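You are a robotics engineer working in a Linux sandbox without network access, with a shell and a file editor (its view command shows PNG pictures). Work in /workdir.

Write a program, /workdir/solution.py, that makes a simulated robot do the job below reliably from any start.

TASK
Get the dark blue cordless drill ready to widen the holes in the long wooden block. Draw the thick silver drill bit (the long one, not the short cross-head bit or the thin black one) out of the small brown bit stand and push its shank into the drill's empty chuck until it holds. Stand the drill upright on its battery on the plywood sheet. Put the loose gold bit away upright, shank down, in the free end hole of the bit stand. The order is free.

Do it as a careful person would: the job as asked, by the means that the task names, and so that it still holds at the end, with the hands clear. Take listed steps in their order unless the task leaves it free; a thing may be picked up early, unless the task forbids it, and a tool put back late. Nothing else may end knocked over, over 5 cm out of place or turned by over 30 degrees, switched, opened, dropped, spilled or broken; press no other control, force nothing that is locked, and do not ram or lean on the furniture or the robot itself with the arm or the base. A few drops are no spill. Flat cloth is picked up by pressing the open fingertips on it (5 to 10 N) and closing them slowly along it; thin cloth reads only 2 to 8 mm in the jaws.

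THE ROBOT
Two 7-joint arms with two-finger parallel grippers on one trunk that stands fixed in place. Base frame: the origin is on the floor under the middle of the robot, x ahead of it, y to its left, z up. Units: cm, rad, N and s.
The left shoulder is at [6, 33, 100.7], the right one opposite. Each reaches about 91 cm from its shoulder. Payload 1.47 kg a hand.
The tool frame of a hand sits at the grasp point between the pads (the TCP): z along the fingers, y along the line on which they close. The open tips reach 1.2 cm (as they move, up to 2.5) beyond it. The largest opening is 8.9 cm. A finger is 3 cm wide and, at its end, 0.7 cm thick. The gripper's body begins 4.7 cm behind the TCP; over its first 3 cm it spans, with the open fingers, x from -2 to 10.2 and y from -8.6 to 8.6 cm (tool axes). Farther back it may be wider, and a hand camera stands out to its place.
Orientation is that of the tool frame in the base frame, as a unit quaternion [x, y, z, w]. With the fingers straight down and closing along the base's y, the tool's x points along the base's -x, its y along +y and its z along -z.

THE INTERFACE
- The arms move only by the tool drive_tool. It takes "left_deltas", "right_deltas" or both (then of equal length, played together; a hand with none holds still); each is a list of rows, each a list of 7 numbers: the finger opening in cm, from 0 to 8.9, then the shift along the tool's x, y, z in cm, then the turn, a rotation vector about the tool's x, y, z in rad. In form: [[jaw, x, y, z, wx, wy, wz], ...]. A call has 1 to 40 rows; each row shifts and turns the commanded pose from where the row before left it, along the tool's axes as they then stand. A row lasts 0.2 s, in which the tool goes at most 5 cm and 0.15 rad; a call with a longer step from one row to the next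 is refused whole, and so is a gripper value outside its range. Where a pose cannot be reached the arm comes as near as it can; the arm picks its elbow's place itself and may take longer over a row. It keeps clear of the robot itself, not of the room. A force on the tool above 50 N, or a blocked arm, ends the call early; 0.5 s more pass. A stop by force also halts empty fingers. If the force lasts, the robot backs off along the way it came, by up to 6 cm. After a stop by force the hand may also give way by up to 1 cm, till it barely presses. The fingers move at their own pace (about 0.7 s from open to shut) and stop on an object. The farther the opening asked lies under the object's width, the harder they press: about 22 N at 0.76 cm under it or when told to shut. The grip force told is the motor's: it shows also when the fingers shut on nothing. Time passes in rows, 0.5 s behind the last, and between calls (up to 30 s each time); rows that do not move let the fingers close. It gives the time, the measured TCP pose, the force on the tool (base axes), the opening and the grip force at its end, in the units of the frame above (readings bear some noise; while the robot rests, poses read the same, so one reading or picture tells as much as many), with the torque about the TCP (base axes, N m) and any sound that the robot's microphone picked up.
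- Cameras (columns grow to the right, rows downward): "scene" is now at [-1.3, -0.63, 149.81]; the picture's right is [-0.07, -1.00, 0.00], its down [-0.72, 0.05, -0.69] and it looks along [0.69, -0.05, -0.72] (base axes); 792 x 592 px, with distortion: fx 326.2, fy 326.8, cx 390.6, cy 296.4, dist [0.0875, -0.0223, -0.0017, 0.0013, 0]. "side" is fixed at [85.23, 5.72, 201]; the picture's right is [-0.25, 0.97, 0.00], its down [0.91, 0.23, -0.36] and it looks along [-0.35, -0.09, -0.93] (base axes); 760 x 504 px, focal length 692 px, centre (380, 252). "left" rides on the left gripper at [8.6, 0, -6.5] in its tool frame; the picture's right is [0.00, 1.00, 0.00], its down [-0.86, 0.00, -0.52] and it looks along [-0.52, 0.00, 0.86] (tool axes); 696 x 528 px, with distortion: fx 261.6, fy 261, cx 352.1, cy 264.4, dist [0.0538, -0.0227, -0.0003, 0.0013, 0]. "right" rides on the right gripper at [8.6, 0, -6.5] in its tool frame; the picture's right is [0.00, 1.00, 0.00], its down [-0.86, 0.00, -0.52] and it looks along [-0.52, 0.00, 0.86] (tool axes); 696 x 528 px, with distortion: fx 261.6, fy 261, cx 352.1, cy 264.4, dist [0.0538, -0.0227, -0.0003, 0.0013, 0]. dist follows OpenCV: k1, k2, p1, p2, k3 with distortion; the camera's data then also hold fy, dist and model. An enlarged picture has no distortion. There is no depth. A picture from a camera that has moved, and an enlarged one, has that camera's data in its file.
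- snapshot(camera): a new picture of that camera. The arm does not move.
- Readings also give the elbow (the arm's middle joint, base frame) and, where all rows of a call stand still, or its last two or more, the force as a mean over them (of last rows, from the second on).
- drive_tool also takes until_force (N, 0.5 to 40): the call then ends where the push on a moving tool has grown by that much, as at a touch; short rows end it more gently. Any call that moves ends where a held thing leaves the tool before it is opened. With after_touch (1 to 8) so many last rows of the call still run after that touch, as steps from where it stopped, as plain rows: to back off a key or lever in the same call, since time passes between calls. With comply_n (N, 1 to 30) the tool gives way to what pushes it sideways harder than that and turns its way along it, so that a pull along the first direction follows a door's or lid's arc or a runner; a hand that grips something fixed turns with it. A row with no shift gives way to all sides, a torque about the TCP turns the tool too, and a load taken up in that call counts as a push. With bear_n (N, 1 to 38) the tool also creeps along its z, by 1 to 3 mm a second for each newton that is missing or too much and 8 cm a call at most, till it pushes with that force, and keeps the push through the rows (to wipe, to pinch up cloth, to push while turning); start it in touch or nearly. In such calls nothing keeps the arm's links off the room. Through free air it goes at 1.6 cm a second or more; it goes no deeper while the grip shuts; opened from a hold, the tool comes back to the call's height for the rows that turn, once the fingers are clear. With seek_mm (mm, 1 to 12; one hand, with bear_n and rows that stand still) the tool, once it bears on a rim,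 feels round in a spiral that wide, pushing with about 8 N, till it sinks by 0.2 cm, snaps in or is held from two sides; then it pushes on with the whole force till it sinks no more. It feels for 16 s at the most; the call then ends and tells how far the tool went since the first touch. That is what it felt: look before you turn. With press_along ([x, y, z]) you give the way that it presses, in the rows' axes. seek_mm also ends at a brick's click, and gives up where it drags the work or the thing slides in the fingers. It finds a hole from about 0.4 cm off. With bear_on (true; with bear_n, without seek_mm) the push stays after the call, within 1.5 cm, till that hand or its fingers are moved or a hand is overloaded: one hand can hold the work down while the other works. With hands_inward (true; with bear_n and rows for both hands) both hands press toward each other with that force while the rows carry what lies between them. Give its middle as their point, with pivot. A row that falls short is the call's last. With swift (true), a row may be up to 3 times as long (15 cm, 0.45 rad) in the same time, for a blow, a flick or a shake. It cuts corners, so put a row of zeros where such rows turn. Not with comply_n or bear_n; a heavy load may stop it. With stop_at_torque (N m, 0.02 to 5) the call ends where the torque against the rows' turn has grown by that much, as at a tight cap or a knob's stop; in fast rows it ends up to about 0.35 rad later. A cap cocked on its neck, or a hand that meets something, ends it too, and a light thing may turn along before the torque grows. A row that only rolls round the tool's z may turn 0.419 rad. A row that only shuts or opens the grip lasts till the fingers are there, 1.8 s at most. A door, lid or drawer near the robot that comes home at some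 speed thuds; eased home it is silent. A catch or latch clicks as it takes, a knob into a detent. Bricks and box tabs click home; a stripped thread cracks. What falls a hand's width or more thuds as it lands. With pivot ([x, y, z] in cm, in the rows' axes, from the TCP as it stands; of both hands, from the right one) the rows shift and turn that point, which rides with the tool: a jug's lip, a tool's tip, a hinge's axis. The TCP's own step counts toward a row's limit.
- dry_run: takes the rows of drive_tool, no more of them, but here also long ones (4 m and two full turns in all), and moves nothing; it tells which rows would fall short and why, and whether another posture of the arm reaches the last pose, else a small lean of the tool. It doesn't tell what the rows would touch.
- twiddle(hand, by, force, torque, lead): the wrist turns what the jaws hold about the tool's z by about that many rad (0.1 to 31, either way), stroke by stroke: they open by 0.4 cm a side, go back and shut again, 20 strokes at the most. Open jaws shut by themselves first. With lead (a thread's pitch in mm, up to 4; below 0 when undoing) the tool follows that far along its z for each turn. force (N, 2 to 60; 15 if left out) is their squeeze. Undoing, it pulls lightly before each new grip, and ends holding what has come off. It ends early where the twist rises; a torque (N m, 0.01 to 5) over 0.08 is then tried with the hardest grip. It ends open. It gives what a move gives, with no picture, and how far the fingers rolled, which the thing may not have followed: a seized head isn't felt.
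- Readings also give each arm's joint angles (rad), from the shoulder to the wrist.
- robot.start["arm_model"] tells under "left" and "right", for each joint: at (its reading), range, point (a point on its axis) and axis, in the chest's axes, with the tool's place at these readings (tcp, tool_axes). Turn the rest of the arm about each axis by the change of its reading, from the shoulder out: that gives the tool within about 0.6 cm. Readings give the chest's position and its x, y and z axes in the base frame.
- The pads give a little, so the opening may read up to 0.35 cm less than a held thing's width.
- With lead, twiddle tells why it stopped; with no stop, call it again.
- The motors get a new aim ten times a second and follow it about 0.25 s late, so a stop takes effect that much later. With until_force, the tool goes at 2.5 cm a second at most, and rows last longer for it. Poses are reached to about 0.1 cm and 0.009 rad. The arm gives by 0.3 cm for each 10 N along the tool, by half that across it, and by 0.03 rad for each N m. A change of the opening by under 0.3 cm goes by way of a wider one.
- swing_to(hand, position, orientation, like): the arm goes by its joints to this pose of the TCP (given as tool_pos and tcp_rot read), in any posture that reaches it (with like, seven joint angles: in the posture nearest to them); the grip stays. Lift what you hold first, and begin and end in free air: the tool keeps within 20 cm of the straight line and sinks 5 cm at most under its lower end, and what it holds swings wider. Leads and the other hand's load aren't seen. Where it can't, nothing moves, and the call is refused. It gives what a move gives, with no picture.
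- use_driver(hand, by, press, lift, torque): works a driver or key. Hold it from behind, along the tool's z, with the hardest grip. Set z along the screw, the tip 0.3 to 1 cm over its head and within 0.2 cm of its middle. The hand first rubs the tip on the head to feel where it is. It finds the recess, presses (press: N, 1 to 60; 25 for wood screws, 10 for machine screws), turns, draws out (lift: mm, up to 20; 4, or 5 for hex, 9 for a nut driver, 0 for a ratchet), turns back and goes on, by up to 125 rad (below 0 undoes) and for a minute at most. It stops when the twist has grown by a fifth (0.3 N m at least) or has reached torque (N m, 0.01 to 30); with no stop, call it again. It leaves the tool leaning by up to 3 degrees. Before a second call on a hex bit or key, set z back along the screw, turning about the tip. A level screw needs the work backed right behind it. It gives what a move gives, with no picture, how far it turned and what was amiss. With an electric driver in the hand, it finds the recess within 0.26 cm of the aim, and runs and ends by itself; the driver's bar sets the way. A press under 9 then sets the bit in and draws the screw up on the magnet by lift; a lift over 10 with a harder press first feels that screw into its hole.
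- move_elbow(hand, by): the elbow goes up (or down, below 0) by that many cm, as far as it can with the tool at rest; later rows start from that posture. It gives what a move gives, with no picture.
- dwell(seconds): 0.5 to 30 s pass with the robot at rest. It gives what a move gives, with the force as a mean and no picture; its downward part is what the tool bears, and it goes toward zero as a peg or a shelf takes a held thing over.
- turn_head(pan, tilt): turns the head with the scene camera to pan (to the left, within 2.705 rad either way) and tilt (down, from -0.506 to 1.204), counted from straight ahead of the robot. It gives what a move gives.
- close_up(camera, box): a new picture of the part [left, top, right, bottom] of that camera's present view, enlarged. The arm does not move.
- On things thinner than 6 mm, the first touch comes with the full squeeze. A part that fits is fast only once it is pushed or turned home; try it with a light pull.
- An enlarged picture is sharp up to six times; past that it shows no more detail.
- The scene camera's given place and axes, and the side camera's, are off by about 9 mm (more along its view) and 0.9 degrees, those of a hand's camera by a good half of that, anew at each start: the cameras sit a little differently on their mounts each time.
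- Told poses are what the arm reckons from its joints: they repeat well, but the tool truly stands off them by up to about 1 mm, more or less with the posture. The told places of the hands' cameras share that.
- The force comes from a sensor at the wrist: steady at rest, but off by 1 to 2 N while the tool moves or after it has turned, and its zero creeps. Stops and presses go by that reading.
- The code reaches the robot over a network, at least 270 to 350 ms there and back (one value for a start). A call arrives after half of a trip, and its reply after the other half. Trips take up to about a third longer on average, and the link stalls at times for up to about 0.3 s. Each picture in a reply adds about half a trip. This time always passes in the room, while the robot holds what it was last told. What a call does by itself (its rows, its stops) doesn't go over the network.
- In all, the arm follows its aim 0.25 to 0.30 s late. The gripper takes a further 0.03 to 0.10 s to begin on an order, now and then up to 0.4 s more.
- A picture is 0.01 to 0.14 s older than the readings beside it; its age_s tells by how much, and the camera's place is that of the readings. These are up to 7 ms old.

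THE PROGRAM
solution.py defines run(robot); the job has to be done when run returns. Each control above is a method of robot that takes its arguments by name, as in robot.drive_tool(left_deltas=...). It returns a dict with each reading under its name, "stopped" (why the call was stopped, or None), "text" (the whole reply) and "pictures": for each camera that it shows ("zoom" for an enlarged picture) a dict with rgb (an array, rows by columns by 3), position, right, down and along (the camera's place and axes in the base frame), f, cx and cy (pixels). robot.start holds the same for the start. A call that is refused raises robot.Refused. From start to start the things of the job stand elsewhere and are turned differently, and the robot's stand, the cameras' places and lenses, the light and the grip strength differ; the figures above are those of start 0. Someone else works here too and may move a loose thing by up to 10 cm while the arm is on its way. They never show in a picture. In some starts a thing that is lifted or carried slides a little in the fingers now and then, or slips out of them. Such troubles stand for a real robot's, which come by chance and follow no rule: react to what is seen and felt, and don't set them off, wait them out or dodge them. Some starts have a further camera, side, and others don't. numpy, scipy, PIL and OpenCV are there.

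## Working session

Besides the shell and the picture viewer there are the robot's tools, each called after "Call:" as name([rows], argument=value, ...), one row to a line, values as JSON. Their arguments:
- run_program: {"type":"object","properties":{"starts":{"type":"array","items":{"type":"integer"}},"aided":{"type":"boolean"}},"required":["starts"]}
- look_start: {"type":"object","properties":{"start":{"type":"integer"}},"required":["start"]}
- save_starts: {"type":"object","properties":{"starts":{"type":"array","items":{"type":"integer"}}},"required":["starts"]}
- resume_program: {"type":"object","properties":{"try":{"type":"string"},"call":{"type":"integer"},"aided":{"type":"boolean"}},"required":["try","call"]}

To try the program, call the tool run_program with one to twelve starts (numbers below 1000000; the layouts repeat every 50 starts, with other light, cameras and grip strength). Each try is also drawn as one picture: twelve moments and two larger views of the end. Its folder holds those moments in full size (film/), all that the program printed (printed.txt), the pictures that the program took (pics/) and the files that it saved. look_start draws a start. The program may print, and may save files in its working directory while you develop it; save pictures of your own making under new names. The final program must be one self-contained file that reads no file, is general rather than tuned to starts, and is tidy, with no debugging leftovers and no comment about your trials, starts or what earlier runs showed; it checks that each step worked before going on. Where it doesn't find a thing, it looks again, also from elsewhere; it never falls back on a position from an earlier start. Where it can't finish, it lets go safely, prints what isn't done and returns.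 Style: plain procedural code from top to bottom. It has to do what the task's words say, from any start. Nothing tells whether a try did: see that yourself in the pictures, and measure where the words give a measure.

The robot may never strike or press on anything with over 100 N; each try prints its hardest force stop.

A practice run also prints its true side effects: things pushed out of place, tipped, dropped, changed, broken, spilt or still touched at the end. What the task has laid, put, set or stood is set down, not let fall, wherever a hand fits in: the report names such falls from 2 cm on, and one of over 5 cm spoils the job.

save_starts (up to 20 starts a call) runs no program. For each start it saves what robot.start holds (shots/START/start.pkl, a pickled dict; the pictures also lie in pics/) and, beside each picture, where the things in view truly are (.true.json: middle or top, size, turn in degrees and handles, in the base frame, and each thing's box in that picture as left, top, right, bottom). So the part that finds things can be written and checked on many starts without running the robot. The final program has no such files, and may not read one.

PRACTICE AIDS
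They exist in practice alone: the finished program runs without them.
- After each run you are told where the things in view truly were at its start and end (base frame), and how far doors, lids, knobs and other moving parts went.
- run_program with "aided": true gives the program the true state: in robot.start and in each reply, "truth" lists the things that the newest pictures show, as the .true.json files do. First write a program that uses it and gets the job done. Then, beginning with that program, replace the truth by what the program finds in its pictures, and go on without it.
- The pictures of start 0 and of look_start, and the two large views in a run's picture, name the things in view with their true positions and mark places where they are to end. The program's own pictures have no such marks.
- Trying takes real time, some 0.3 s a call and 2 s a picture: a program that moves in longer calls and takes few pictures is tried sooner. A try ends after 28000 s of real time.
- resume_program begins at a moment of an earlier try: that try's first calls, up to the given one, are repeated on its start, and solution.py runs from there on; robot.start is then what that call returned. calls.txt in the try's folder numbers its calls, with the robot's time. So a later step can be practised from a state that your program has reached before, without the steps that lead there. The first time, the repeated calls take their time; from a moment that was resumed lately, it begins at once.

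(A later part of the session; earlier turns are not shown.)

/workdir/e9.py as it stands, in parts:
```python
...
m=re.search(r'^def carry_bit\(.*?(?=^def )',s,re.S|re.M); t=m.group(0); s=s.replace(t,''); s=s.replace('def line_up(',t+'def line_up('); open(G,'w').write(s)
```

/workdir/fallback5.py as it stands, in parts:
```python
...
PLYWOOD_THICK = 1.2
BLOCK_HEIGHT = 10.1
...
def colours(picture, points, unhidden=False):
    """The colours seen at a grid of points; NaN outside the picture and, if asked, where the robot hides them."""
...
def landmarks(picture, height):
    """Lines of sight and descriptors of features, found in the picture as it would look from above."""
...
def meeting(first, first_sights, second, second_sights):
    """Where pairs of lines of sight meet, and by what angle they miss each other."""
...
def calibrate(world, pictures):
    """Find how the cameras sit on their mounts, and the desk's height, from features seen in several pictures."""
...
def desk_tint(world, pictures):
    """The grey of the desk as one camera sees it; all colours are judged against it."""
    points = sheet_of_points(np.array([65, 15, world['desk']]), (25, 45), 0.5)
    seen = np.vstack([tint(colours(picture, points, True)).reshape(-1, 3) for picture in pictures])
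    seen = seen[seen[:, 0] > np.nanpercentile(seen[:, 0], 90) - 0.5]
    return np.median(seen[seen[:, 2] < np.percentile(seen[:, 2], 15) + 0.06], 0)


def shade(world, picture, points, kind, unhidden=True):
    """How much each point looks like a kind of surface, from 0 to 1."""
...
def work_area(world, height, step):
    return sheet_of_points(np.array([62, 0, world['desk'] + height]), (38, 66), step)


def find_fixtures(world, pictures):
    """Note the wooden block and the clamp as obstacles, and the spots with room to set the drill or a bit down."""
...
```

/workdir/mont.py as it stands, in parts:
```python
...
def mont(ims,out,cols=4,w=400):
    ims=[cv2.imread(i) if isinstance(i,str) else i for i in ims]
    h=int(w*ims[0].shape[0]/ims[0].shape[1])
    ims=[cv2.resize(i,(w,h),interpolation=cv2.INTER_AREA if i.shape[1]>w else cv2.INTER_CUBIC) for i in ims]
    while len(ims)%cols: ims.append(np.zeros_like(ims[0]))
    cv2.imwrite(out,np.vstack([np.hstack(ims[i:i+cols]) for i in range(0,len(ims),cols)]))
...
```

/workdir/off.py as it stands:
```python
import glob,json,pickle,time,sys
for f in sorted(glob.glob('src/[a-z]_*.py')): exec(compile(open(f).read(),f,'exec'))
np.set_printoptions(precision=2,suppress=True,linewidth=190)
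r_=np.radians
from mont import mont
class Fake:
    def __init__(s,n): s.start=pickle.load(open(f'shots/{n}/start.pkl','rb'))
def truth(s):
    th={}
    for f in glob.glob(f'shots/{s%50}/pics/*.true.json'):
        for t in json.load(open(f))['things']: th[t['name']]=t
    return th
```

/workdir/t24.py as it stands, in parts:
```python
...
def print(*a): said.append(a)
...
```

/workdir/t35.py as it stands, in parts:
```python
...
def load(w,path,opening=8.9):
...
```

View /workdir/v/m.png

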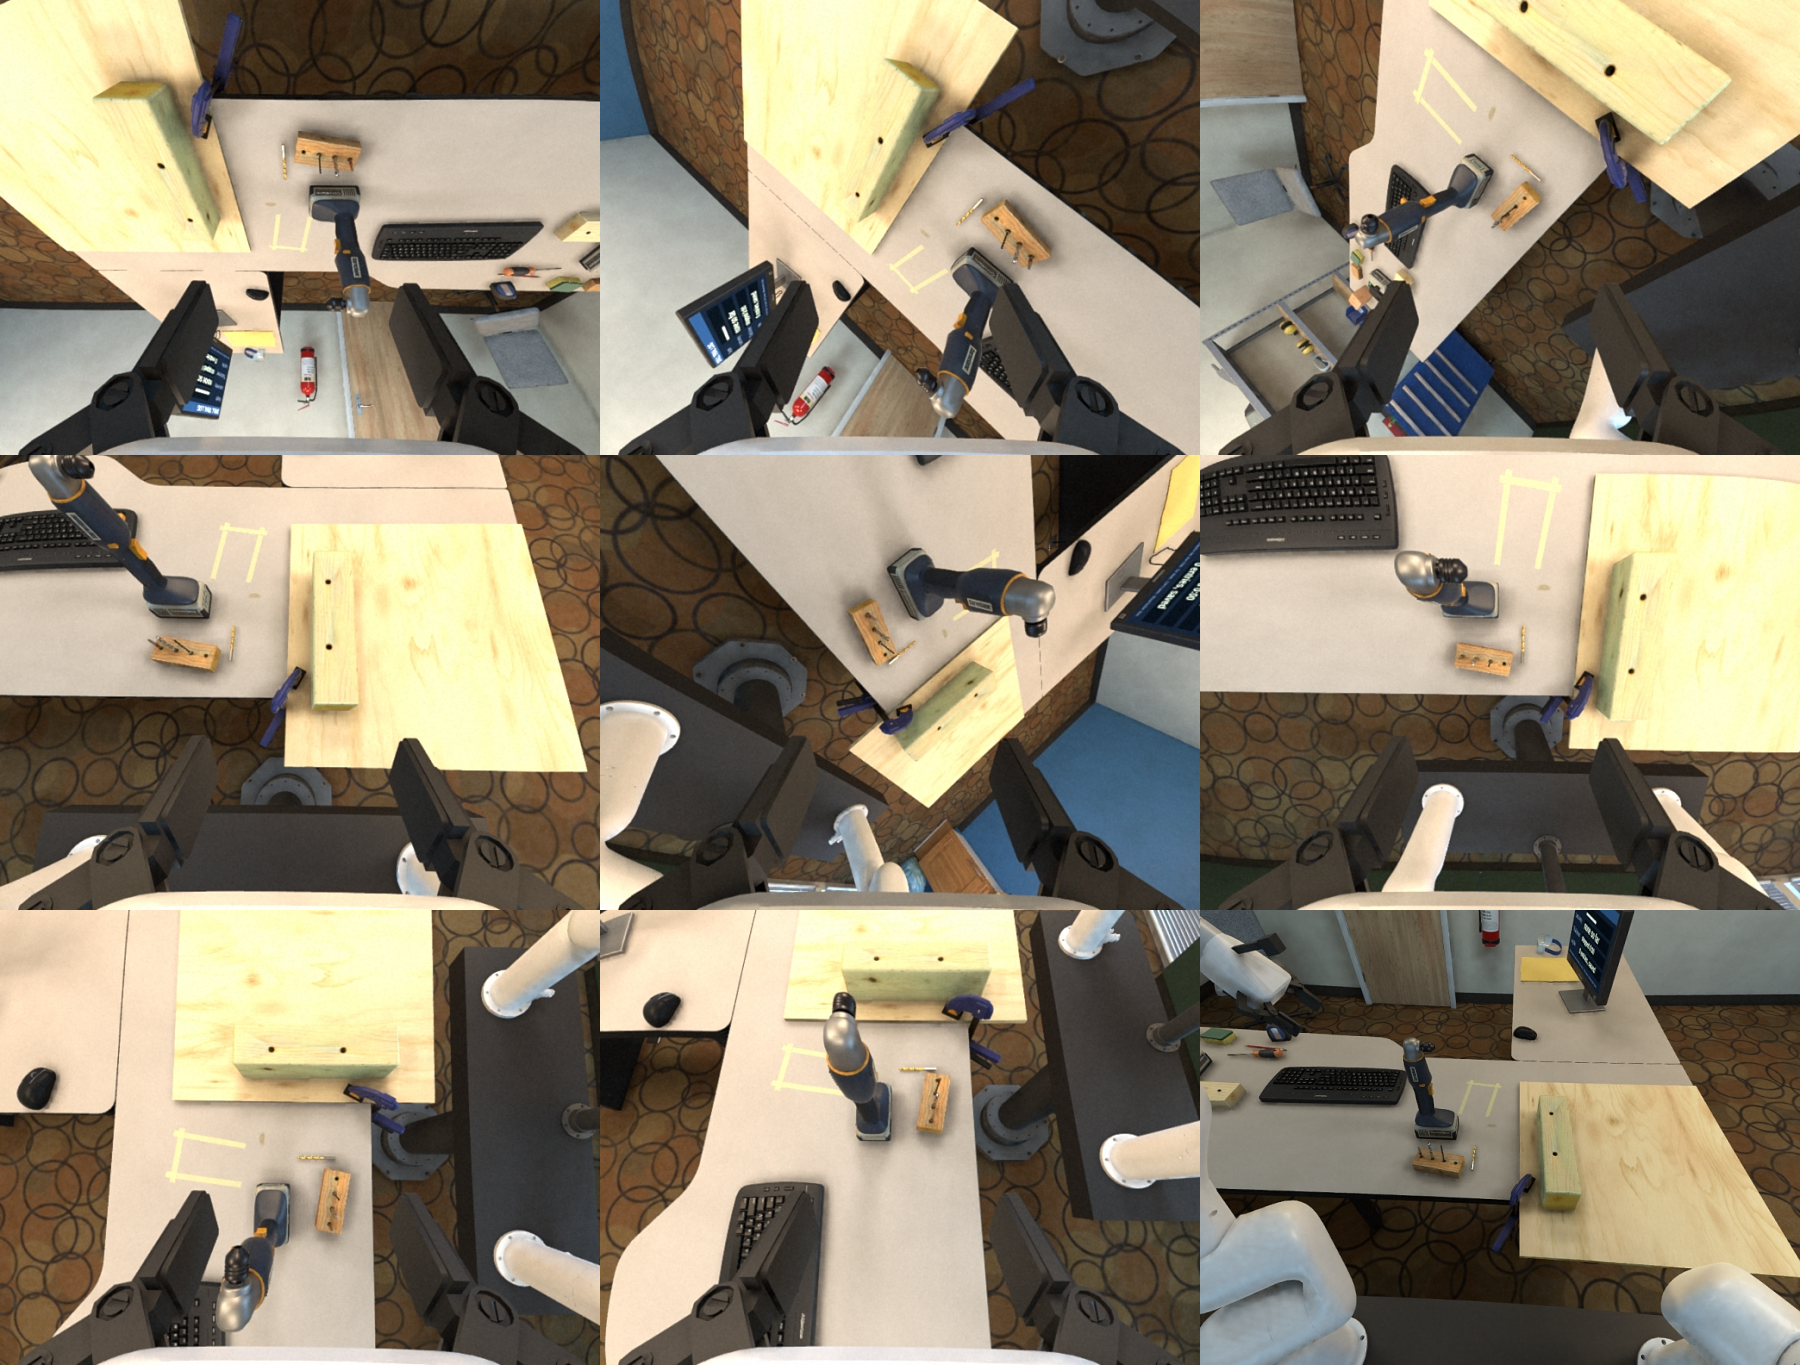

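```bash
cd /workdir && cat > t36.py <<'EOF'
from t35 import *
def prep(run):
    f=f'runs/{run}/cal.pkl'
    w={'mount':{c:np.zeros(6) for c in('left','scene')},'desk':75.,'boxes':{},'decoys':[]}
    names=[n[:-4] for n in sorted(glob.glob(f'runs/{run}/pics/0[0-7]?_*.png')) if '000_' not in n and 'zoom' not in n]
    k=[i for i,n in enumerate(names) if 'scene' in n][0]
    names=names[:k+1]
    if os.path.exists(f):
        w=pickle.load(open(f,'rb')); ps=[load(w,n) for n in names]
    else:
        ps=[load(w,n) for n in names]; calibrate(w,ps); pickle.dump(w,open(f,'wb'))
    w['grey']={'left': desk_tint(w, ps[:-1]), 'scene': desk_tint(w, ps[-1:])}
    return w,ps
if __name__=='__main__':
    w,ps=prep('065_start229'); print(w)
    th=truth(229)
    for k,t in th.items():
        if any(x in k for x in('block','ply','drill','stand','clamp')): print(k,{a:b for a,b in t.items() if a in('middle','top','size','turn')})
    pts=work_area(w,BLOCK_HEIGHT,0.4)
    ims=[]
    for p in ps:
        ims+=[np.uint8(np.nan_to_num(colours(p,pts,True)))[...,::-1], cv2.cvtColor(np.uint8(255*np.nan_to_num(shade(w,p,pts,'pale wood'))),cv2.COLOR_GRAY2BGR)]
    mont(ims,'v/m.png',9,200)
    try: find_fixtures(w,ps)
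    except Trouble as e: print(e)
EOF
python3 t36.py; nproc
```

```text
{'mount': {'left': array([-0.06, -0.22, -0.49,  0.01, -0.  , -0.01]), 'scene': array([-0.18, -0.66,  0.34, -0.01,  0.  , -0.  ])}, 'desk': np.float64(76.04249153019997), 'boxes': {}, 'decoys': [], 'grey': {'left': array([5.33, 0.08, 0.1 ], dtype=float32), 'scene': array([4.94, 0.04, 0.1 ], dtype=float32)}}
drill chuck {}
cordless angle drill {'size': [11.9, 7.0, 27.4]}
plywood sheet {'top': [62.0, -32.0, 76.2], 'size': [54.0, 40.0]}
gold drill bit {'size': [0.7, 0.7, 9.5]}
first bit stand hole {'top': [50.1, 14.7, 76.0], 'size': [0.9, 0.9]}
bar clamp {'size': [12.2, 2.8, 30.9]}
wooden block {'size': [8.9, 35.5, 8.9]}
drill direction switch {}
block [ 56.8  -12.4   86.14] 0.0 1.0631323
the wooden block is not in sight
2
```

View /workdir/v/m.png

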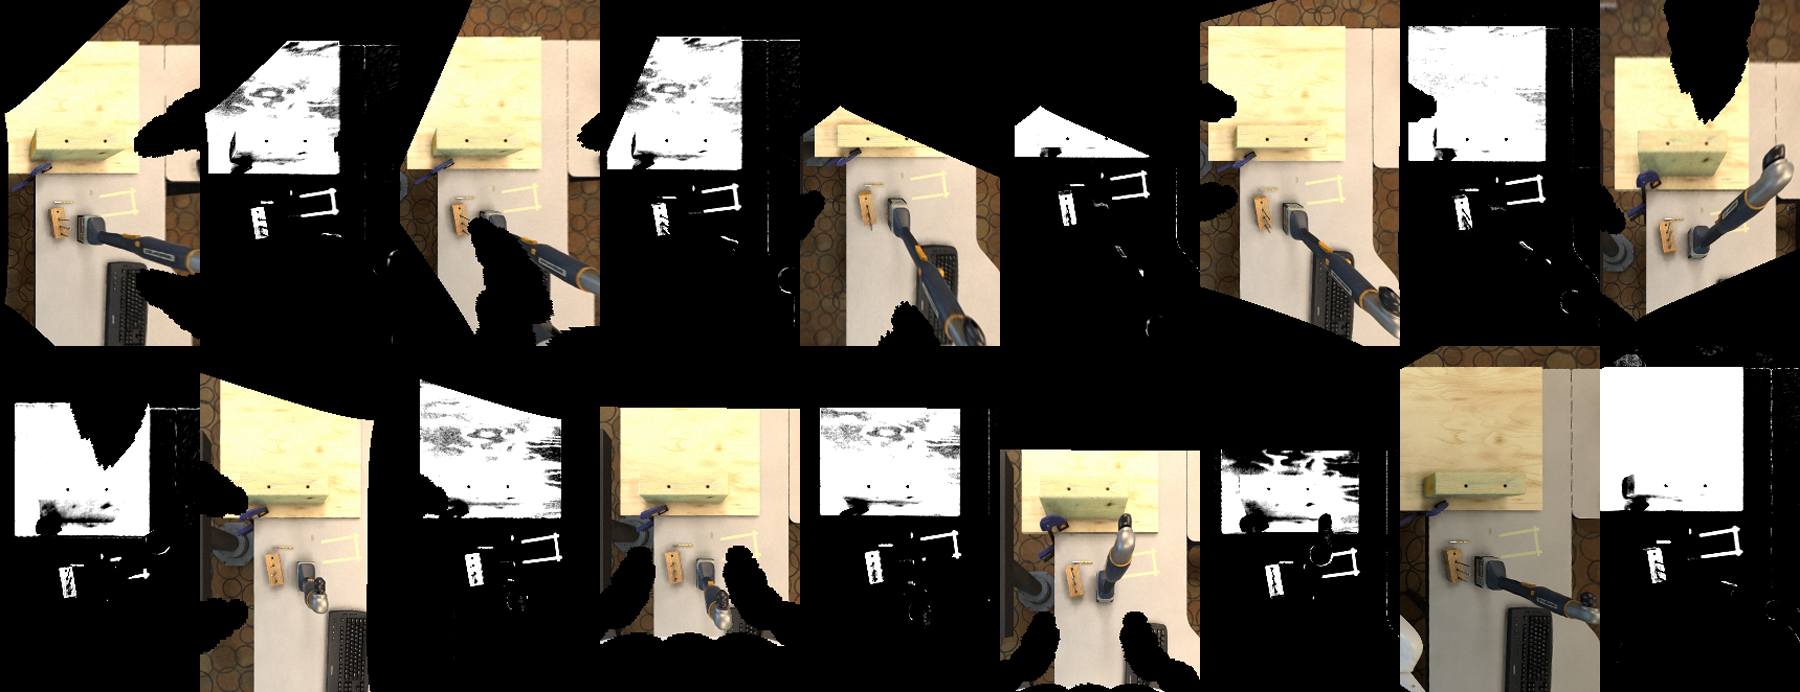

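```bash
cd /workdir && cat > t37.py <<'EOF'
from t36 import *
def cloud(run):
    f=f'runs/{run}/cloud.pkl'
    w,pictures=prep(run)
    if os.path.exists(f): return w,pictures,pickle.load(open(f,'rb'))
    marks = [landmarks(picture, 75 + PLYWOOD_THICK) for picture in pictures]
    P=[]
    for i, j in itertools.combinations(range(len(pictures)), 2):
        found = cv2.BFMatcher().knnMatch(marks[i][1], marks[j][1], k=2)
        found = np.array([(m.queryIdx, m.trainIdx) for m, n in found if m.distance < 0.75 * n.distance], int).reshape(-1, 2)
        a, b = marks[i][0][found[:, 0]], marks[j][0][found[:, 1]]
        points, miss = meeting(pictures[i], a, pictures[j], b)
        P.append(points[(abs(miss)<0.002)&(points[:,2]>-20)&(points[:,2]<110)])
    P=np.vstack(P); pickle.dump(P,open(f,'wb')); return w,pictures,P
if __name__=='__main__':
    import matplotlib; matplotlib.use('Agg'); import matplotlib.pyplot as plt
EOF
cat > t38.py <<'EOF'
from t37 import *
for run in sys.argv[1:]:
    t=time.time(); w,ps,P=cloud(run)
    h,e=np.histogram(P[:,2],np.arange(74,79.01,0.25)); print(run,round(w['desk'],2),len(P),h,round(time.time()-t))
    for z in (76.2,77.24):
        Q=P[abs(P[:,2]-z)<0.3]; print('  ',z,len(Q),np.percentile(Q[:,:2],[10,50,90],axis=0).T.ravel())
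EOF
python3 t38.py 065_start229 065_start228; sed -n '/^def survey/,/^def /p' src/g_steps*
```

```text
065_start229 76.04 742 [ 1  1  7  8  4 13 10 20 39 35 16 24 26 40 29 11 20 41 18  9] 3
   76.2 83 [ 47.57  71.58  81.96 -35.04  -8.64  28.54]
   77.24 78 [48.85 83.34 90.25 -4.43 65.41 75.8 ]
065_start228 74.92 1124 [  3   8   9  44  51  24  30  54 140  51  24  14  27  26  33  18   6  11   5   4] 6
   76.2 223 [ 49.29  59.64  94.31 -39.3  -34.38  -6.33]
   77.24 60 [53.1  90.47 95.32 -6.85 65.58 75.97]
def survey(world):
    """Calibrate the cameras on pictures of the desk, and find the larger things in them."""
    world['boxes'] = {'unseen': (np.array([78, 0, 110]), np.array([40, 90]), 0.0)}
    world['read'] = world['robot'].turn_head(pan=0.05, tilt=0.85)
    park(world, 'right')
    pictures = look_around(world)
    if len(pictures) < 6:
        raise Trouble('too few views of the desk could be taken')
    calibrate(world, pictures)
    world['grey'] = {'left': desk_tint(world, pictures[:-1]), 'scene': desk_tint(world, pictures[-1:])}
    find_fixtures(world, pictures)
    drill, stand = find_drill(world, pictures), find_stand(world, pictures)
    if drill is None or stand is None:
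        raise Trouble('the drill or the bit stand is not in sight')
    note_drill(world, *drill)
    note_stand(world, *stand)


def locate_drill(world):
```

```bash
cd /workdir && cat src/a_head*; ls runs | wc -l; ls runs | tr '\n' ' '
```

```text
"""Stand the drill on the plywood, fit the silver bit into its chuck and put the gold bit away.

Lengths are in cm in the base frame; a pose is a pair (position, rotation matrix).
"""
import itertools

import cv2
import numpy as np
from scipy import ndimage
from scipy.optimize import least_squares
from scipy.spatial import KDTree
from scipy.spatial.transform import Rotation

UP = np.array([0.0, 0.0, 1.0])
WIDE = 8.9                      # largest finger opening
PINCH = 1.6                     # opening round a thin bit
LEANS = (0.08, -0.08, 0.16, -0.16)  # sideways tilts (rad) for pinching a bit that lies next to something
SLANTS = (0.3, -0.3, 0.6, -0.6)     # lengthwise tilts for one that lies far off
FINGER_END = 2.45               # tips of nearly shut fingers beyond the TCP
PLYWOOD_THICK = 1.2
BLOCK_HEIGHT = 10.1
BLOCK_HOLE = 7.6                # the block's two holes, from its middle
RING_HEIGHT, RING_RADIUS = 28.55, 2.45
CHUCK_RISE, CHUCK_REACH = 2.65, 5.85  # the chuck's mouth above and ahead of the ring's middle
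BORE_RADIUS = 0.4
STAND_HEIGHT, HOLE_DEPTH, HOLE_RADIUS = 3.4, 2.4, 0.45
SLOTS = (5.25, 1.75, -1.75, -5.25)  # holes along the stand, the free end first
BIT_LENGTH = 9.5
SURVEY_VIEWS = ((15, 0, 73, 180), (-8, -60, 60, 90), (15, 30, 60, 90), (-8, 0, 45, 0),  # y of the aim; yaw, pitch, roll
                (15, -30, 60, -90), (15, 0, 73, 0), (-8, -90, 55, 0), (15, -90, 45, 0))
EYE = np.array([8.6, 0, -6.5])  # the hand's camera and its axes, in tool axes
EYE_AXES = np.array([[0, -0.8563, -0.5165], [1, 0, 0], [0, -0.5165, 0.8563]])


class Trouble(Exception):
    """A step did not work."""


192
002_start1 004_start0 005_start0 006_start0 007_start7 008_start0 009_start7 010_start7 011_start21 012_start0 012_start7 013_start13 013_start17 013_start18 013_start21 013_start27 013_start29 013_start3 013_start33 013_start34 013_start36 013_start38 013_start5 014_start7 015_start7 016_start7 017_start38 018_start38 018_start7 019_start38 020_start7 021_start38 021_start7 022_start21 022_start27 022_start33 022_start34 022_start36 022_start5 023_start5 024_start27 025_start27 026_start27 027_start27 028_start15 028_start24 028_start27 029_start24 030_start27 031_start0 031_start12 031_start15 031_start20 031_start3 031_start9 032_start1 032_start2 033_start10 033_start11 033_start13 033_start14 033_start16 033_start17 033_start18 033_start19 033_start22 033_start4 033_start6 033_start8 034_start17 034_start18 034_start21 034_start23 034_start25 034_start26 034_start27 034_start28 035_start26 036_start15 036_start17 036_start2 036_start26 036_start27 036_start33 037_start29 037_start30 037_start31 037_start32 038_start31 039_start30 039_start32 039_start35 039_start37 040_start39 040_start52 040_start65 040_start67 040_start68 040_start72 040_start76 040_start77 040_start81 040_start83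 041_start117 041_start50 041_start53 041_start55 041_start57 041_start59 041_start62 041_start70 041_start74 041_start84 041_start86 041_start88 042_start103 042_start119 043_start40 043_start41 043_start42 043_start43 043_start44 043_start45 043_start46 043_start47 043_start48 043_start49 044_start47 045_start47 046_start47 047_start47 048_start47 049_start47 050_start47 051_start42 051_start47 052_start41 052_start43 052_start46 052_start47 052_start49 052_start95 052_start97 052_start99 053_start99 054_start99 055_start99 056_start99 057_start99 058_start200 058_start201 058_start202 058_start203 058_start204 058_start205 058_start206 058_start207 058_start247 058_start249 059_start204 059_start206 060_start206 061_start208 061_start209 061_start210 061_start211 061_start212 061_start213 061_start214 061_start215 061_start216 061_start217 061_start221 061_start256 062_start218 062_start219 062_start220 062_start222 062_start223 062_start271 063_start218 064_start223 065_start224 065_start225 065_start226 065_start227 065_start228 065_start229 065_start230 065_start231 065_start232 065_start233 
```

```bash
cd /workdir && cat src/g_steps*; cat src/c_see*
```

```text
# ---------------------------------------------------------------- keeping track of things

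def park(world, hand):
    side = 1 if hand == 'left' else -1
    reach(world, hand, [(0, [(np.array([30.0, 52 * side, 118]), pointing(-0.9 * side, 0.7))], None)], WIDE)


def note_drill(world, ring, yaw, doubt=0.0):
    world['drill'] = (ring, yaw)
    world['boxes']['drill'] = (ring + 1.5 * heading(yaw) + 4.6 * UP, np.array([4.5, 3.2]) + doubt, yaw)
    world['boxes']['battery'] = (ring + 2.3 * heading(yaw) - 21 * UP, np.array([6.5, 3.8]), yaw)
    if world['fitted']:
        world['boxes']['fitted bit'] = (ring + 9.5 * heading(yaw) + 3.3 * UP, np.array([3.8, 0.8]) + doubt, yaw)


def note_stand(world, middle, yaw, heights=(BIT_LENGTH - HOLE_DEPTH,) * 4):
    world['stand'] = (middle, yaw)
    world['boxes']['stand'] = (middle, np.array([7, 3]), yaw)
    for slot, (along, height) in enumerate(zip(SLOTS, heights)):
        world['boxes'][slot] = (middle + along * heading(yaw) + height * UP, np.array([0.3, 0.3]), yaw)


def look_around(world):
    """Pictures of the whole desk from all round, taken from above everything that may stand on it."""
    world['boxes']['unseen'] = (np.array([78, 0, 110]), np.array([40, 90]), 0.0)
    pictures = []
    for side, *angles in SURVEY_VIEWS:
        aim = np.array([58, side + (0, 6, -6)[world['failures'] % 3], 76])
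        try:
            reach(world, 'left', [(0, [eye_pose(aim, *angles, 58)], None)], WIDE)
        except Trouble:
            continue
        rest(world, 'left', 1)
        pictures.append(snap(world, 'left'))
    del world['boxes']['unseen']
    return pictures + [snap(world, 'scene')]


def search(world, name, near, find, *details):
    """Find a thing in wide views of the place where it was last, or else in views from all round."""
    found = find(world, [look_from(world, near, yaw, dip, 40, 40) for yaw, dip in ((-1.6, 55), (-0.8, 80), (0, 55))], *details)
    found = found or find(world, look_around(world), *details)
    if found is None:
        raise Trouble(f'the {name} is not in sight')
    return found


def survey(world):
    """Calibrate the cameras on pictures of the desk, and find the larger things in them."""
    world['boxes'] = {'unseen': (np.array([78, 0, 110]), np.array([40, 90]), 0.0)}
    world['read'] = world['robot'].turn_head(pan=0.05, tilt=0.85)
    park(world, 'right')
    pictures = look_around(world)
    if len(pictures) < 6:
        raise Trouble('too few views of the desk could be taken')
    calibrate(world, pictures)
    world['grey'] = {'left': desk_tint(world, pictures[:-1]), 'scene': desk_tint(world, pictures[-1:])}
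    find_fixtures(world, pictures)
    drill, stand = find_drill(world, pictures), find_stand(world, pictures)
    if drill is None or stand is None:
        raise Trouble('the drill or the bit stand is not in sight')
    note_drill(world, *drill)
    note_stand(world, *stand)


def locate_drill(world):
    note_drill(world, *world['drill'], doubt=10)
    note_drill(world, *search(world, 'upright drill', world['drill'][0] - 5 * UP, find_drill))


def locate_chuck(world):
    """The mouth of the chuck and the direction into it."""
    ring, yaw = world['drill']
    near = ring + CHUCK_RISE * UP + CHUCK_REACH * heading(yaw)
    pictures = [look_from(world, (near + ring) / 2, yaw + np.pi + side, dip, 21, 5.5)
                for side, dip in ((0, 45), (0, 17), (-0.6, 30))]
    keep('chuck', world, pictures)
    mouth = locate_hole(pictures, sheet_of_points(near, (2.5, 2), 0.015, heading(yaw + np.pi / 2), -UP), BORE_RADIUS)
    ring = find_ring(world, pictures, ring, 2.5)
    if mouth is None or ring is None:
        raise Trouble("the chuck's mouth is not in sight")
    note_drill(world, ring, yaw_of(mouth - ring))
    return mouth, -heading(yaw_of(mouth - ring))


def view_stand(world):
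    """Pictures of the stand from the side and from above."""
    middle, yaw = world['stand']
    across = min(yaw + np.pi / 2, yaw - np.pi / 2, key=lambda angle: heading(angle) @ ([6, 45, 0] - middle))
    return [look_from(world, middle + 2 * UP, across + side, dip, 28, 9) for side, dip in ((0, 50), (np.pi, 80))]


def locate_stand(world):
    """Measure the stand afresh; for the gold and the silver bit give their slot, its opening and whether they stand in it."""
    note_stand(world, *search(world, 'bit stand', world['stand'][0], find_stand))
    pictures = view_stand(world)
    keep('stand', world, pictures)
    middle, yaw = world['stand']
    found = fit_stand(world, pictures, sheet_of_points(middle, (11, 11), 0.07), yaw + np.radians(np.arange(-8, 8.1, 0.7)))
    if found is None or np.linalg.norm(found[0] - middle) > 1.5:
        raise Trouble('the bit stand has moved')
    readings = [(angle, read_stand(world, pictures, found[0], angle)) for angle in (found[1], found[1] + np.pi)]
    guesses = list(itertools.product(readings, world['orders']))  # an order: the free, black, cross-head and silver slots
    (yaw, looks), order = guesses[np.argmax([looks[list(order[:3])].trace() for (_, looks), order in guesses])]
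    world['orders'] = [order]
    heights = np.full(4, BIT_LENGTH - HOLE_DEPTH)
    heights[order[2]] *= 0.7
    slots = {}
    for kind, slot in (('gold', order[0]), ('silver', order[3])):
        near = found[0] + SLOTS[slot] * heading(yaw)
        filled = looks[slot, 0] < 0.78 and (kind == 'silver' or gold_stands_in(world, pictures[0], near, yaw))
        hole = locate_hole(pictures, sheet_of_points(near, (1.2, 1.2), 0.015), HOLE_RADIUS)
        slots[kind] = (slot, near if hole is None else hole, filled)
        heights[slot] *= filled
    note_stand(world, found[0], yaw, heights)
    return slots


# ---------------------------------------------------------------- the drill

def on_plywood(world):
    return np.linalg.norm(world['spots'][:, :2] - world['drill'][0][:2], axis=1).min() < 7


def ease_off(world, hand):
    """Give way to what presses on the opened fingers, until nothing does."""
    for _ in range(10):
        rest(world, hand, 3)
        push = np.array(world['read'].get(hand + '_mean force', force_now(world, hand)))
        if np.linalg.norm(push) < 0.8:
            return
        shift_by(world, hand, 0.7 * unit(push), 0.3)


def grip_drill(world, hand, path):
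    """Close in on the drill as long as it is seen in its place and nothing is touched; tell whether it is gripped."""
    ring = world['drill'][0]
    set_jaw(world, hand, WIDE)
    for place, tool in path[1:]:
        seen = find_ring(world, [snap(world, 'left', ring, 10)], ring, 0.8)
        if seen is None or glide(world, hand, [(place + seen - ring, tool)], 0.5, until_force=4):
            break
    else:
        if 5 < set_jaw(world, hand, 0) < 6.4:
            return True
        set_jaw(world, hand, WIDE)
    place, tool = pose_now(world, hand)
    glide(world, hand, [(np.r_[path[0][0][:2], place[2]], tool), path[0]], 1)
    return False


def carry_options(world):
    """Ways to take the drill by its body just under the chuck, lift it over the block and set it on the plywood."""
    (ring, yaw), spots = world['drill'], world['spots']
    options = []
    for ahead, slant, pitch, facing in itertools.product((57, 53), (95, 105, 115), (0.21, 0.35), (165, 175, 185, 195)):
        spot = spots[np.linalg.norm(spots[:, :2] - (ahead, spots[:, 1].max() - 2), axis=1).argmin()]
        tool, last = pointing(yaw + np.radians(slant), pitch), pointing(np.radians(facing + slant), pitch)
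        grip, end = ring - 1.05 * UP + 0.3 * tool[:, 2], spot + (RING_HEIGHT - 1.05) * UP
        path = [(grip - back * tool[:, 2] + rise * UP, tool) for back, rise in ((8, 10), (8, 0), (4, 0), (0, 0), (0, 15))]
        path += [(end - back * heading(yaw_of(last[:, 2])) + rise * UP, last)
                 for back, rise in ((0, 14), (0, 2.5), (0, -2), (8, -2))]
        options.append((0.003 * (facing - 165) ** 2 + 0.2 * (slant - 95) + 10 * (pitch - 0.21) + 0.3 * (57 - ahead), path, slant))
    return options


def set_drill_down(world):
    """Lower the held drill till it stands and open the fingers without brushing it."""
    shift_by(world, 'left', (world['desk'] + RING_HEIGHT - 3 - pose_now(world, 'left')[0][2]) * UP, 0.2, until_force=6)
    shift_by(world, 'left', -0.4 * UP, 0.15)
    for opening, drop in ((6.8, 1.3), (WIDE, 0)):
        set_jaw(world, 'left', opening)
        shift_by(world, 'left', -drop * UP, 0.3)
        ease_off(world, 'left')


def carry_drill(world):
    """Lift the drill over to the plywood and set it down; if it does not get there, set it back where it stood."""
    ring = world['drill'][0]
    note_drill(world, *world['drill'], doubt=10)
    path, slant = reach(world, 'left', carry_options(world), WIDE, ['drill'])
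    print('carry', slant, path[6][0])
    posture = joints_now(world, 'left')
    if not grip_drill(world, 'left', path[:4]):
        return
    rel(world, 'grip')
    lifted = not glide(world, 'left', path[4:5], 2, eased=True)
    if lifted and not falls_short(world, 'left', path[5:]) and not glide(world, 'left', path[5:6], 1, eased=True):
        glide(world, 'left', path[6:7], 2, eased=True)
    else:
        print('dead end with the drill', posture)
        world['dead ends'].append(posture)
        rest(world, 'left', 5)
        if holds(world, 'left'):
            glide(world, 'left', path[4:5], 1, eased=True)
    rel(world, 'carry')
    if holds(world, 'left'):
        set_drill_down(world)
    set_jaw(world, 'left', WIDE)
    place, tool = pose_now(world, 'left')
    note_drill(world, np.r_[place[:2], ring[2] + PLYWOOD_THICK], yaw_of(tool[:, 2]) - np.radians(slant))
    shift_by(world, 'left', -8 * heading(yaw_of(tool[:, 2])))
    shift_by(world, 'left', (path[4][0][2] - place[2]) * UP)
    rel(world, 'free')


def stand_drill(world):
    """Carry the drill onto the plywood and see it standing there."""
    if not on_plywood(world):
        carry_drill(world)
    locate_drill(world)
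    if not on_plywood(world):
        raise Trouble('the drill is not on the plywood yet')


def steady_drill(world):
    """Take hold of the standing drill with the right hand and swivel its chuck toward the left hand."""
    ring, yaw = world['drill']
    pivot = ring + 1.5 * heading(yaw)
    options = []
    for facing, slant in itertools.product(np.radians([140, 150, 160]), np.radians([90, 105, 120])):
        yaws = yaw + np.linspace(0, wrap(facing - yaw), 4)
        arc = [(pivot - 1.5 * heading(angle) - 2.75 * UP, pointing(angle - slant, 0.21)) for angle in yaws]
        grip, tool = arc[0]
        options.append((5 * facing + 15 * slant, [(grip - back * tool[:, 2], tool) for back in (10, 4)] + arc, facing))
    look_from(world, ring, -0.9, 55, 38, 10)
    path, facing = reach(world, 'right', options, WIDE, ['drill'])
    if not grip_drill(world, 'right', path[:3]):
        park(world, 'right')
        locate_drill(world)
        raise Trouble('the right hand did not get hold of the drill')
    glide(world, 'right', path[3:], 1, 0.05)
    note_drill(world, pivot - 1.5 * heading(facing), facing)


def release_drill(world):
    set_jaw(world, 'right', WIDE)
    shift_by(world, 'right', -10 * pose_now(world, 'right')[1][:, 2])
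    park(world, 'right')


# ---------------------------------------------------------------- the bits

def lift_bit(world, kind, foot, slot):
    """Grip an upright bit by its flutes and lift it: the silver one from above, the gold one more from the side."""
    height, pitch, thinnest = (7, np.pi / 2, 0.62) if kind == 'silver' else (6.3, np.pi / 6, 0.45)
    options = []
    for spin, tilt in itertools.product(np.radians(np.arange(0, 360, 30)), np.radians([0, 15, -15, 30, -30, 45, -45])):
        tool = pointing(world['stand'][1] + spin, pitch + tilt)
        grip = foot + height * UP - 0.7 * tool[:, 2]
        options.append((10 * abs(tilt) + 3 * abs(np.sin(spin)), [(grip + rise * UP, tool) for rise in (14, 6, 0)], None))
    path, _ = reach(world, 'left', options, 2.4, [slot])
    print('lift', foot, path[0][1][:, 2])
    set_jaw(world, 'left', 2.4)
    glide(world, 'left', path[1:2])
    clear = not stand_has_moved(world, snap(world, 'left')) and not glide(world, 'left', path[2:], 0.4, until_force=4)
    if clear and not stand_has_moved(world, snap(world, 'left')):
        if not thinnest < set_jaw(world, 'left', 0) < 1:
            set_jaw(world, 'left', 2.4)
            world['decoys'].append(foot)
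        place, tool = pose_now(world, 'left')
        world['held'] = ((foot - place) @ tool * [1, 0, 1], -UP @ path[2][1])
        shift_by(world, 'left', 4 * UP, 0.5)
    glide(world, 'left', path[:1], 2)
    if not holds(world, 'left'):
        raise Trouble(f'the {kind} bit did not come up with the fingers')


def lay_bit_down(world):
    """Lay the held bit on a bare spot with room all round it, as flat as the hand allows."""
    end, way = world['held']
    room = room_gap(world, world['bare'][:, None] + 9 * UP, np.zeros(1))
    spot = world['bare'][np.argmax(5 * np.minimum(room, 12) - np.linalg.norm(world['bare'][:, :2] - (55, 25), axis=1))]
    options = []
    for yaw, pitch in itertools.product(np.radians(np.arange(0, 360, 30)), np.radians(np.arange(20, 161, 5))):
        tool = pointing(yaw, pitch)
        ends = np.array([end, end - BIT_LENGTH * way]) @ tool.T
        down = spot - np.r_[ends[:, :2].mean(0), ends[:, 2].min() - 0.35]
        options.append((20 * abs(tool[2] @ way), [(down + rise * UP, tool) for rise in (11, 5, -0.5)], None))
    path, _ = reach(world, 'left', options, PINCH)
    glide(world, 'left', path[1:2], 0.5, until_force=4)
    glide(world, 'left', path[2:], 0.15, until_force=3)
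    set_jaw(world, 'left', PINCH)
    glide(world, 'left', path[:1], 2)


def drag_bit(world):
    """Slide the pinched bit toward the open desk, turning its shank toward the robot, and let go; give where it then lies."""
    (place, tool), (end, way) = pose_now(world, 'left'), world['held']
    balls = np.vstack([hand_balls(0.6), np.column_stack([np.linspace(end, end - BIT_LENGTH * way, 9), np.full(9, 0.3)])])
    first, askew = (place + 0.4 * UP, tool), wrap(2.7 - yaw_of(tool @ way))
    options = []
    for yaw, part in itertools.product(np.radians(np.arange(0, 360, 15)), (0, 0.25, 0.5, 1)):
        last = (first[0] + 7 * heading(yaw), turn(UP, part * askew) @ tool)
        gaps = [room_gap(world, at + balls[:, :3] @ axes.T, balls[:, 3]) for at, axes in between(first, last, 0.7, 0.1)]
        middle = last[0] + last[1] @ (end - BIT_LENGTH / 2 * way)
        cramped = 4 * np.mean(np.maximum(5 - np.array(gaps), 0)) + 20 * max(0.5 - min(gaps), 0)
        remote = 0.5 * KDTree(world['bare']).query(middle)[0] + 0.5 * max(world['bare'][:, 0].min() - middle[0], 0) ** 2
        options.append((cramped + remote + 3 * abs(askew) * (1 - part), [first, last], None))
    path = choose_path(world, 'left', options, 0.6, from_here=True)[1] or min(options, key=lambda option: option[0])[1]
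    print('drag', path[1][0] - path[0][0], np.degrees([yaw_of(pose[1] @ way) for pose in path]).round())
< truncated lines 304-392 >
... return ready


def pick_up_bit(world, kind, near):
    """Take a loose bit up by its flutes; one that lies askew or too near other things is first slid into the open."""
    for _ in range(4):
        near, yaw = search(world, f'{kind} bit', near, find_loose_bit, kind)
        if yaw is None:
            lift_bit(world, kind, near, 0)
            break
        if pinch_bit(world, kind, near, yaw) and raise_bit(world):
            break
        near = drag_bit(world)
    if not holds(world, 'left'):
        raise Trouble(f'the {kind} bit did not come up with the fingers')


def carry_bit(world, options, ignore):
    """Bring the held bit to the beginning of the best of these paths, on a straight line if the arm can; give that path."""
    here, end = pose_now(world, 'left'), world['held'][0]
    straight = []
    for own, path, _ in options:
        ends = np.array([place + tool @ end for place, tool in between(here, path[0], 1, 0.1)])
        if room_gap(world, ends, np.ones(len(ends))) > 0:
            straight.append((own + np.linalg.norm(turn_between(here[1], path[0][1])), [here] + path, path))
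    path = choose_path(world, 'left', straight, 0.8, ignore, from_here=True)[2]
    print('direct', path is not None)
    if path is None:
        return reach(world, 'left', options, 0.8, ignore)[0]
    if glide(world, 'left', path[:1], 1.5, 0.12):
        raise Trouble('the left arm was stopped on its way')
    return path


def line_up(world, mouth, inward, radius, standoff, ignore=()):
    """Bring the held bit before a hole and let the head measure the two; give the hole's place and the tool's axes."""
    sight = unit(mouth - world['whole']['scene']['place'])
    for _ in range(3):
        end, way = world['held']
        aligned, sideways = Rotation.align_vectors([inward], [way])[0].as_matrix(), np.cross([0, 1, 0], way)
        options = []
        for roll, lean in itertools.product(np.radians(np.arange(0, 360, 12)), (0, 0.05, -0.05)):
            tool = turn(inward, roll) @ aligned @ turn([0, 1, 0], lean)
            near = mouth - tool @ end - standoff * inward
            path = [(near + 1.5 * tool @ sideways, tool), (near, tool), (near + (standoff + HOLE_DEPTH) * inward, tool)]
            options.append((10 * max(0.6 - abs(tool[:, 1] @ sight), 0) + 40 * abs(lean), path, None))
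        path = carry_bit(world, options, ignore)
        print('line up', path[0][1][:, 2], path[0][1][:, 1] @ sight)
        pictures, poses = [], []
        for pose in path[:2]:
            glide(world, 'left', [pose], 1)
            snap(world, 'left')
            pictures.append(snap(world, 'scene', mouth - 0.7 * standoff * inward, standoff + 2))
            poses.append(pose_now(world, 'left'))
        keep('held', world, pictures, poses, mouth, inward)
        if not holds(world, 'left'):
            raise Trouble('the bit has slipped out')
        world['held'] = find_held_bit(pictures, poses, end, way) or (end, way)
        print('was', end, way)
        slip = angle_about(np.array([0, 1, 0]), way, world['held'][1])
        if abs(slip) < 0.06:
            break
    tool = path[0][1]
    seen = find_hole(pictures[-1], sheet_of_points(mouth, (1, 1), 0.015, unit(np.cross(tool[:, 1], inward)), tool[:, 1]), radius)
    if seen is not None and world['held'][0] is not end:
        mouth = seen + (mouth - seen) @ tool[:, 1] / (sight @ tool[:, 1]) * sight
    return mouth, tool, pictures[-1]


def depth_in(world, mouth, inward):
    place, tool = pose_now(world, 'left')
    return (place + tool @ world['held'][0] - mouth) @ inward


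def feel_for_hole(world, mouth, inward, tool):
    """Try light touches, each at the likeliest place left, till the shank slides in; tell whether it did."""
    end = world['held'][0]
    spots = sheet_of_points(mouth, (0.6, 0.6), 0.02, unit(np.cross(tool[:, 1], inward)), tool[:, 1])
    chance = np.exp(-np.linalg.norm(spots - mouth, axis=-1) / 0.12)
    glide(world, 'left', [(mouth - inward - tool @ end, tool)], 0.4, until_force=4)
    for _ in range(20 + 10 * min(world['failures'], 3)):
        aim = spots.reshape(-1, 3)[ndimage.gaussian_filter(chance, 2.5).argmax()] - tool @ end
        back = (pose_now(world, 'left')[0] - 0.25 * inward, tool)
        before = (aim + (depth_in(world, mouth, inward) - 0.25) * inward, tool)
        glide(world, 'left', [back, before, (aim + 1.1 * inward, tool)], 0.06, until_force=3)
        place, actual = pose_now(world, 'left')
        print('peck', (place + actual @ end - mouth) @ tool, world['read']['left_opening'])
        if not holds(world, 'left') or depth_in(world, mouth, inward) > 0.7:
            return holds(world, 'left')
        missed = np.linalg.norm(np.cross(spots - place - actual @ end, inward), axis=-1)
        chance *= 1 - 0.9 * np.exp(-(missed / 0.085) ** 4)
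    return False


def push_home(world, mouth, inward):
    """Push the bit into the chuck, harder if need be, till it stands a light pull; tell whether it does."""
    for force in (14, 22, 30):
        shift_by(world, 'left', (3.8 - depth_in(world, mouth, inward)) * inward, 0.1, until_force=force)
        home = 'snap' in world['read'].get('heard', '') or depth_in(world, mouth, inward) > 2.1
        print('push', force, depth_in(world, mouth, inward), home)
        rest(world, 'left')
        if home and shift_by(world, 'left', -max(depth_in(world, mouth, inward) - 1.3, 1) * inward, 0.05, until_force=5):
            return holds(world, 'left')
    return False


def seat_bit(world, hole):
    """Lower the held bit into a hole of the stand and let go of it on the bottom; tell whether that was done."""
    hole, tool, picture = line_up(world, hole, -UP, HOLE_RADIUS, 9)
    seated = False
    if not stand_has_moved(world, picture) and feel_for_hole(world, hole, -UP, tool):
        for force in (3, 4, 6):
            deeper = (HOLE_DEPTH + 0.8 - depth_in(world, hole, -UP)) * tool @ world['held'][1]
            seated = shift_by(world, 'left', deeper, 0.06, until_force=force) and depth_in(world, hole, -UP) > 1.5
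            print('seated', seated, depth_in(world, hole, -UP))
            if seated:
                break
    if seated or not holds(world, 'left'):
        set_jaw(world, 'left', PINCH)
        shift_by(world, 'left', -1.5 * tool[:, 2], 0.5)
    shift_by(world, 'left', 10 * UP, 1)
    return seated


def stow_bit(world, kind, near):
    """See to it that a bit stands shank down in its slot of the stand, picking it up if it is loose; give the slot."""
    slot, hole, filled = locate_stand(world)[kind]
    if filled and kind == 'silver':
        return slot
    pick_up_bit(world, kind, near)
    seated = seat_bit(world, hole) or (holds(world, 'left') and seat_bit(world, hole))
    if holds(world, 'left'):
        lay_bit_down(world)
    if not seated or not locate_stand(world)[kind][2]:
        raise Trouble(f'the {kind} bit is not in its hole')
    return slot


def fit_silver_bit(world):
    """Push the silver bit into the chuck while the right hand steadies the drill."""
    if not holds(world, 'right'):
        if not on_plywood(world):
            stand_drill(world)
        steady_drill(world)
    mouth, inward = locate_chuck(world)
    if not holds(world, 'left'):
        slot = stow_bit(world, 'silver', np.r_[(mouth + world['stand'][0])[:2] / 2, world['desk']])
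        middle, yaw = world['stand']
        lift_bit(world, 'silver', middle + SLOTS[slot] * heading(yaw) - HOLE_DEPTH * UP, slot)
    mouth, tool, _ = line_up(world, mouth, inward, BORE_RADIUS, 5, ['drill'])
    world['fitted'] = feel_for_hole(world, mouth, inward, tool) and push_home(world, mouth, inward)
    if world['fitted']:
        set_jaw(world, 'left', 3)
    shift_by(world, 'left', -8 * inward, 1)
    note_drill(world, *world['drill'])
    if not world['fitted']:
        raise Trouble('the silver bit did not go into the chuck')


def put_gold_bit_away(world):
    free_hands(world)
    stow_bit(world, 'gold', world['stand'][0])


# ---------------------------------------------------------------- the job

def free_hands(world):
    """Leave whatever the hands still hold standing or lying safely."""
    if holds(world, 'right'):
        release_drill(world)
    if holds(world, 'left'):
        lay_bit_down(world)


def withdraw(world):
    free_hands(world)
    park(world, 'left')


def attempt(world, step, name, tries=12):
    """Repeat a step till it works; tell whether it did."""
    world['dead ends'] = []
    for failures in range(tries):
        world['failures'] = failures
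        try:
            if world['jaw']['left'] == 0 and not holds(world, 'left'):
                set_jaw(world, 'left', PINCH)
            step(world)
            return True
        except (Trouble, world['robot'].Refused) as trouble:
            print(f'Trouble in {name}: {trouble}')
    print(f'Not done: {name}')
    return False


def run(robot):
    robot = Spy(robot)
    world = new_world(robot)
    if not attempt(world, survey, 'finding the things on the desk', 3):
        print('Not done: standing the drill on the plywood, fitting the silver bit and putting the gold bit away')
        return
    if attempt(world, stand_drill, 'standing the drill on the plywood', 5):
        attempt(world, fit_silver_bit, 'fitting the silver bit')
        attempt(world, free_hands, 'letting go of the drill', 3)
        attempt(world, stand_drill, 'leaving the drill upright on the plywood', 3)
    else:
        print('Not done: fitting the silver bit')
    attempt(world, put_gold_bit_away, 'putting the gold bit away')
    attempt(world, withdraw, 'moving the hands clear', 3)

# ---------------------------------------------------------------- pictures

def as_picture(world, camera, shown):
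    lens = np.array([[shown['f'], 0, shown['cx'] - 0.5], [0, shown.get('fy', shown['f']), shown['cy'] - 0.5], [0, 0, 1]])
    axes = Rotation.from_matrix(np.column_stack([shown['right'], shown['down'], shown['along']])).as_matrix()
    balls = [arm_balls(model, joints_now(world, hand), world['read'][hand + '_opening'])
             for hand, model in world['model'].items()]
    picture = {'camera': camera, 'rgb': np.asarray(shown['rgb'], np.uint8), 'told': (np.array(shown['position'], float), axes),
               'lens': lens, 'dist': np.array(shown.get('dist', np.zeros(5)), float),
               'balls': np.vstack([np.column_stack([centres[0], radii]) for centres, radii in balls])}
    if camera != 'scene':  # keep the tool's place in step with its camera's
        world['offset'][camera] = shown['position'] - axes @ EYE_AXES.T @ EYE - world['read'][camera + '_tool_pos']
    return remount(picture, world['mount'][camera])


def remount(picture, error):
    """Correct the told camera pose by the shift and turn of its mount."""
    place, axes = picture['told']
    picture['place'], picture['axes'] = place + axes @ error[:3], axes @ turn(error[3:], 1)
    return picture


def project(picture, points):
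    local = (points - picture['place']) @ picture['axes']
    depth = np.maximum(local[..., 2], 0.4 * np.hypot(local[..., 0], local[..., 1]) + 1e-6)
    x, y = local[..., 0] / depth, local[..., 1] / depth
    (k1, k2, p1, p2, k3), lens, square = picture['dist'], picture['lens'], x * x + y * y
    swell = 1 + square * (k1 + square * (k2 + square * k3)) + 2 * (p1 * y + p2 * x)
    swell = np.where(square < 4, swell, 1)
    return np.stack([x * swell + p2 * square, y * swell + p1 * square], -1) * lens.diagonal()[:2] + lens[:2, 2]


def sights(picture, pixels):
    """Lines of sight in the camera's axes."""
    flat = cv2.undistortPoints(np.array(pixels, float).reshape(-1, 1, 2), picture['lens'], picture['dist'])[:, 0]
    return unit(np.column_stack([flat, np.ones(len(flat))]))


def snap(world, camera, point=None, radius=0):
    """A new picture, enlarged round a point if one is given."""
    if point is None:
        world['whole'][camera] = as_picture(world, camera, world['robot'].snapshot(camera=camera)['pictures'][camera])
        return world['whole'][camera]
    view = dict(world['whole'][camera])
    if camera != 'scene':
        place, tool = pose_now(world, camera)
        view['place'], view['axes'] = place + tool @ EYE, tool @ EYE_AXES
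    size = np.array(view['rgb'].shape[1::-1])
    corners = project(view, point + radius * np.vstack([view['axes'].T[:2], -view['axes'].T[:2]]))
    half = np.clip((np.ptp(corners, axis=0) / size).max(), 1 / 6, 1) * size / 2
    middle = np.clip(corners.mean(0), half, size - half)
    box = np.r_[middle - half, middle + half].round().astype(int).tolist()
    return as_picture(world, camera, world['robot'].close_up(camera=camera, box=box)['pictures']['zoom'])


def eye_pose(target, yaw, pitch, roll, distance):
    """The tool pose from which the hand's camera sees a target just clear of the fingers (angles in degrees)."""
    tool = pointing(*np.radians([yaw, pitch, roll]))
    return target - tool @ (EYE + distance * unit([-0.3, 0, 0.95])), tool


def sheet_of_points(middle, half, step, across=(1, 0, 0), down=(0, 1, 0)):
    """A grid of points in a plane, level unless other directions are given for its columns and rows."""
    columns, rows = (step * np.arange(-round(h / step), round(h / step) + 1) for h in half)
    return middle + np.multiply.outer(rows, down)[:, None] + np.multiply.outer(columns, across)


def colours(picture, points, unhidden=False):
    """The colours seen at a grid of points; NaN outside the picture and, if asked, where the robot hides them."""
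    rgb = picture['rgb'].astype(np.float32)
    if unhidden:
        rows, columns = np.mgrid[2:rgb.shape[0]:4, 2:rgb.shape[1]:4]
        offsets = (picture['balls'][:, :3] - picture['place']) @ picture['axes']
        radii = np.maximum(picture['balls'][:, 3] + 0.3, 1.2)
        grazing = np.sqrt(np.maximum((offsets ** 2).sum(1) - radii ** 2, 0))
        in_front = (grazing > 2) & (grazing < np.linalg.norm(points - picture['place'], axis=-1).max())
        hit = ((sights(picture, np.dstack([columns, rows])) @ offsets.T > grazing) & in_front).any(1)
        rgb[cv2.resize(hit.reshape(rows.shape).astype(np.uint8), rgb.shape[1::-1]) > 0] = np.nan
    return cv2.remap(rgb, project(picture, points).astype(np.float32), None, cv2.INTER_LINEAR, borderValue=(np.nan,) * 3)


def look_from(world, target, yaw, dip, distance, radius):
    """An enlarged picture by the left hand, looking as nearly as it can toward yaw and down by dip degrees."""
    wanted = pointing(yaw, np.radians(dip))[:, 2]
    options = []
    for angles in itertools.product(range(0, 360, 15), range(0, 91, 15), (0, 90, 180, 270)):
        place, tool = eye_pose(target, *angles, distance)
        options.append((100 * (1 - unit(target - place - tool @ EYE) @ wanted), [(place, tool)], None))
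    reach(world, 'left', options, world['read']['left_opening'])
    rest(world, 'left', 1)
    return snap(world, 'left', target, radius)
```

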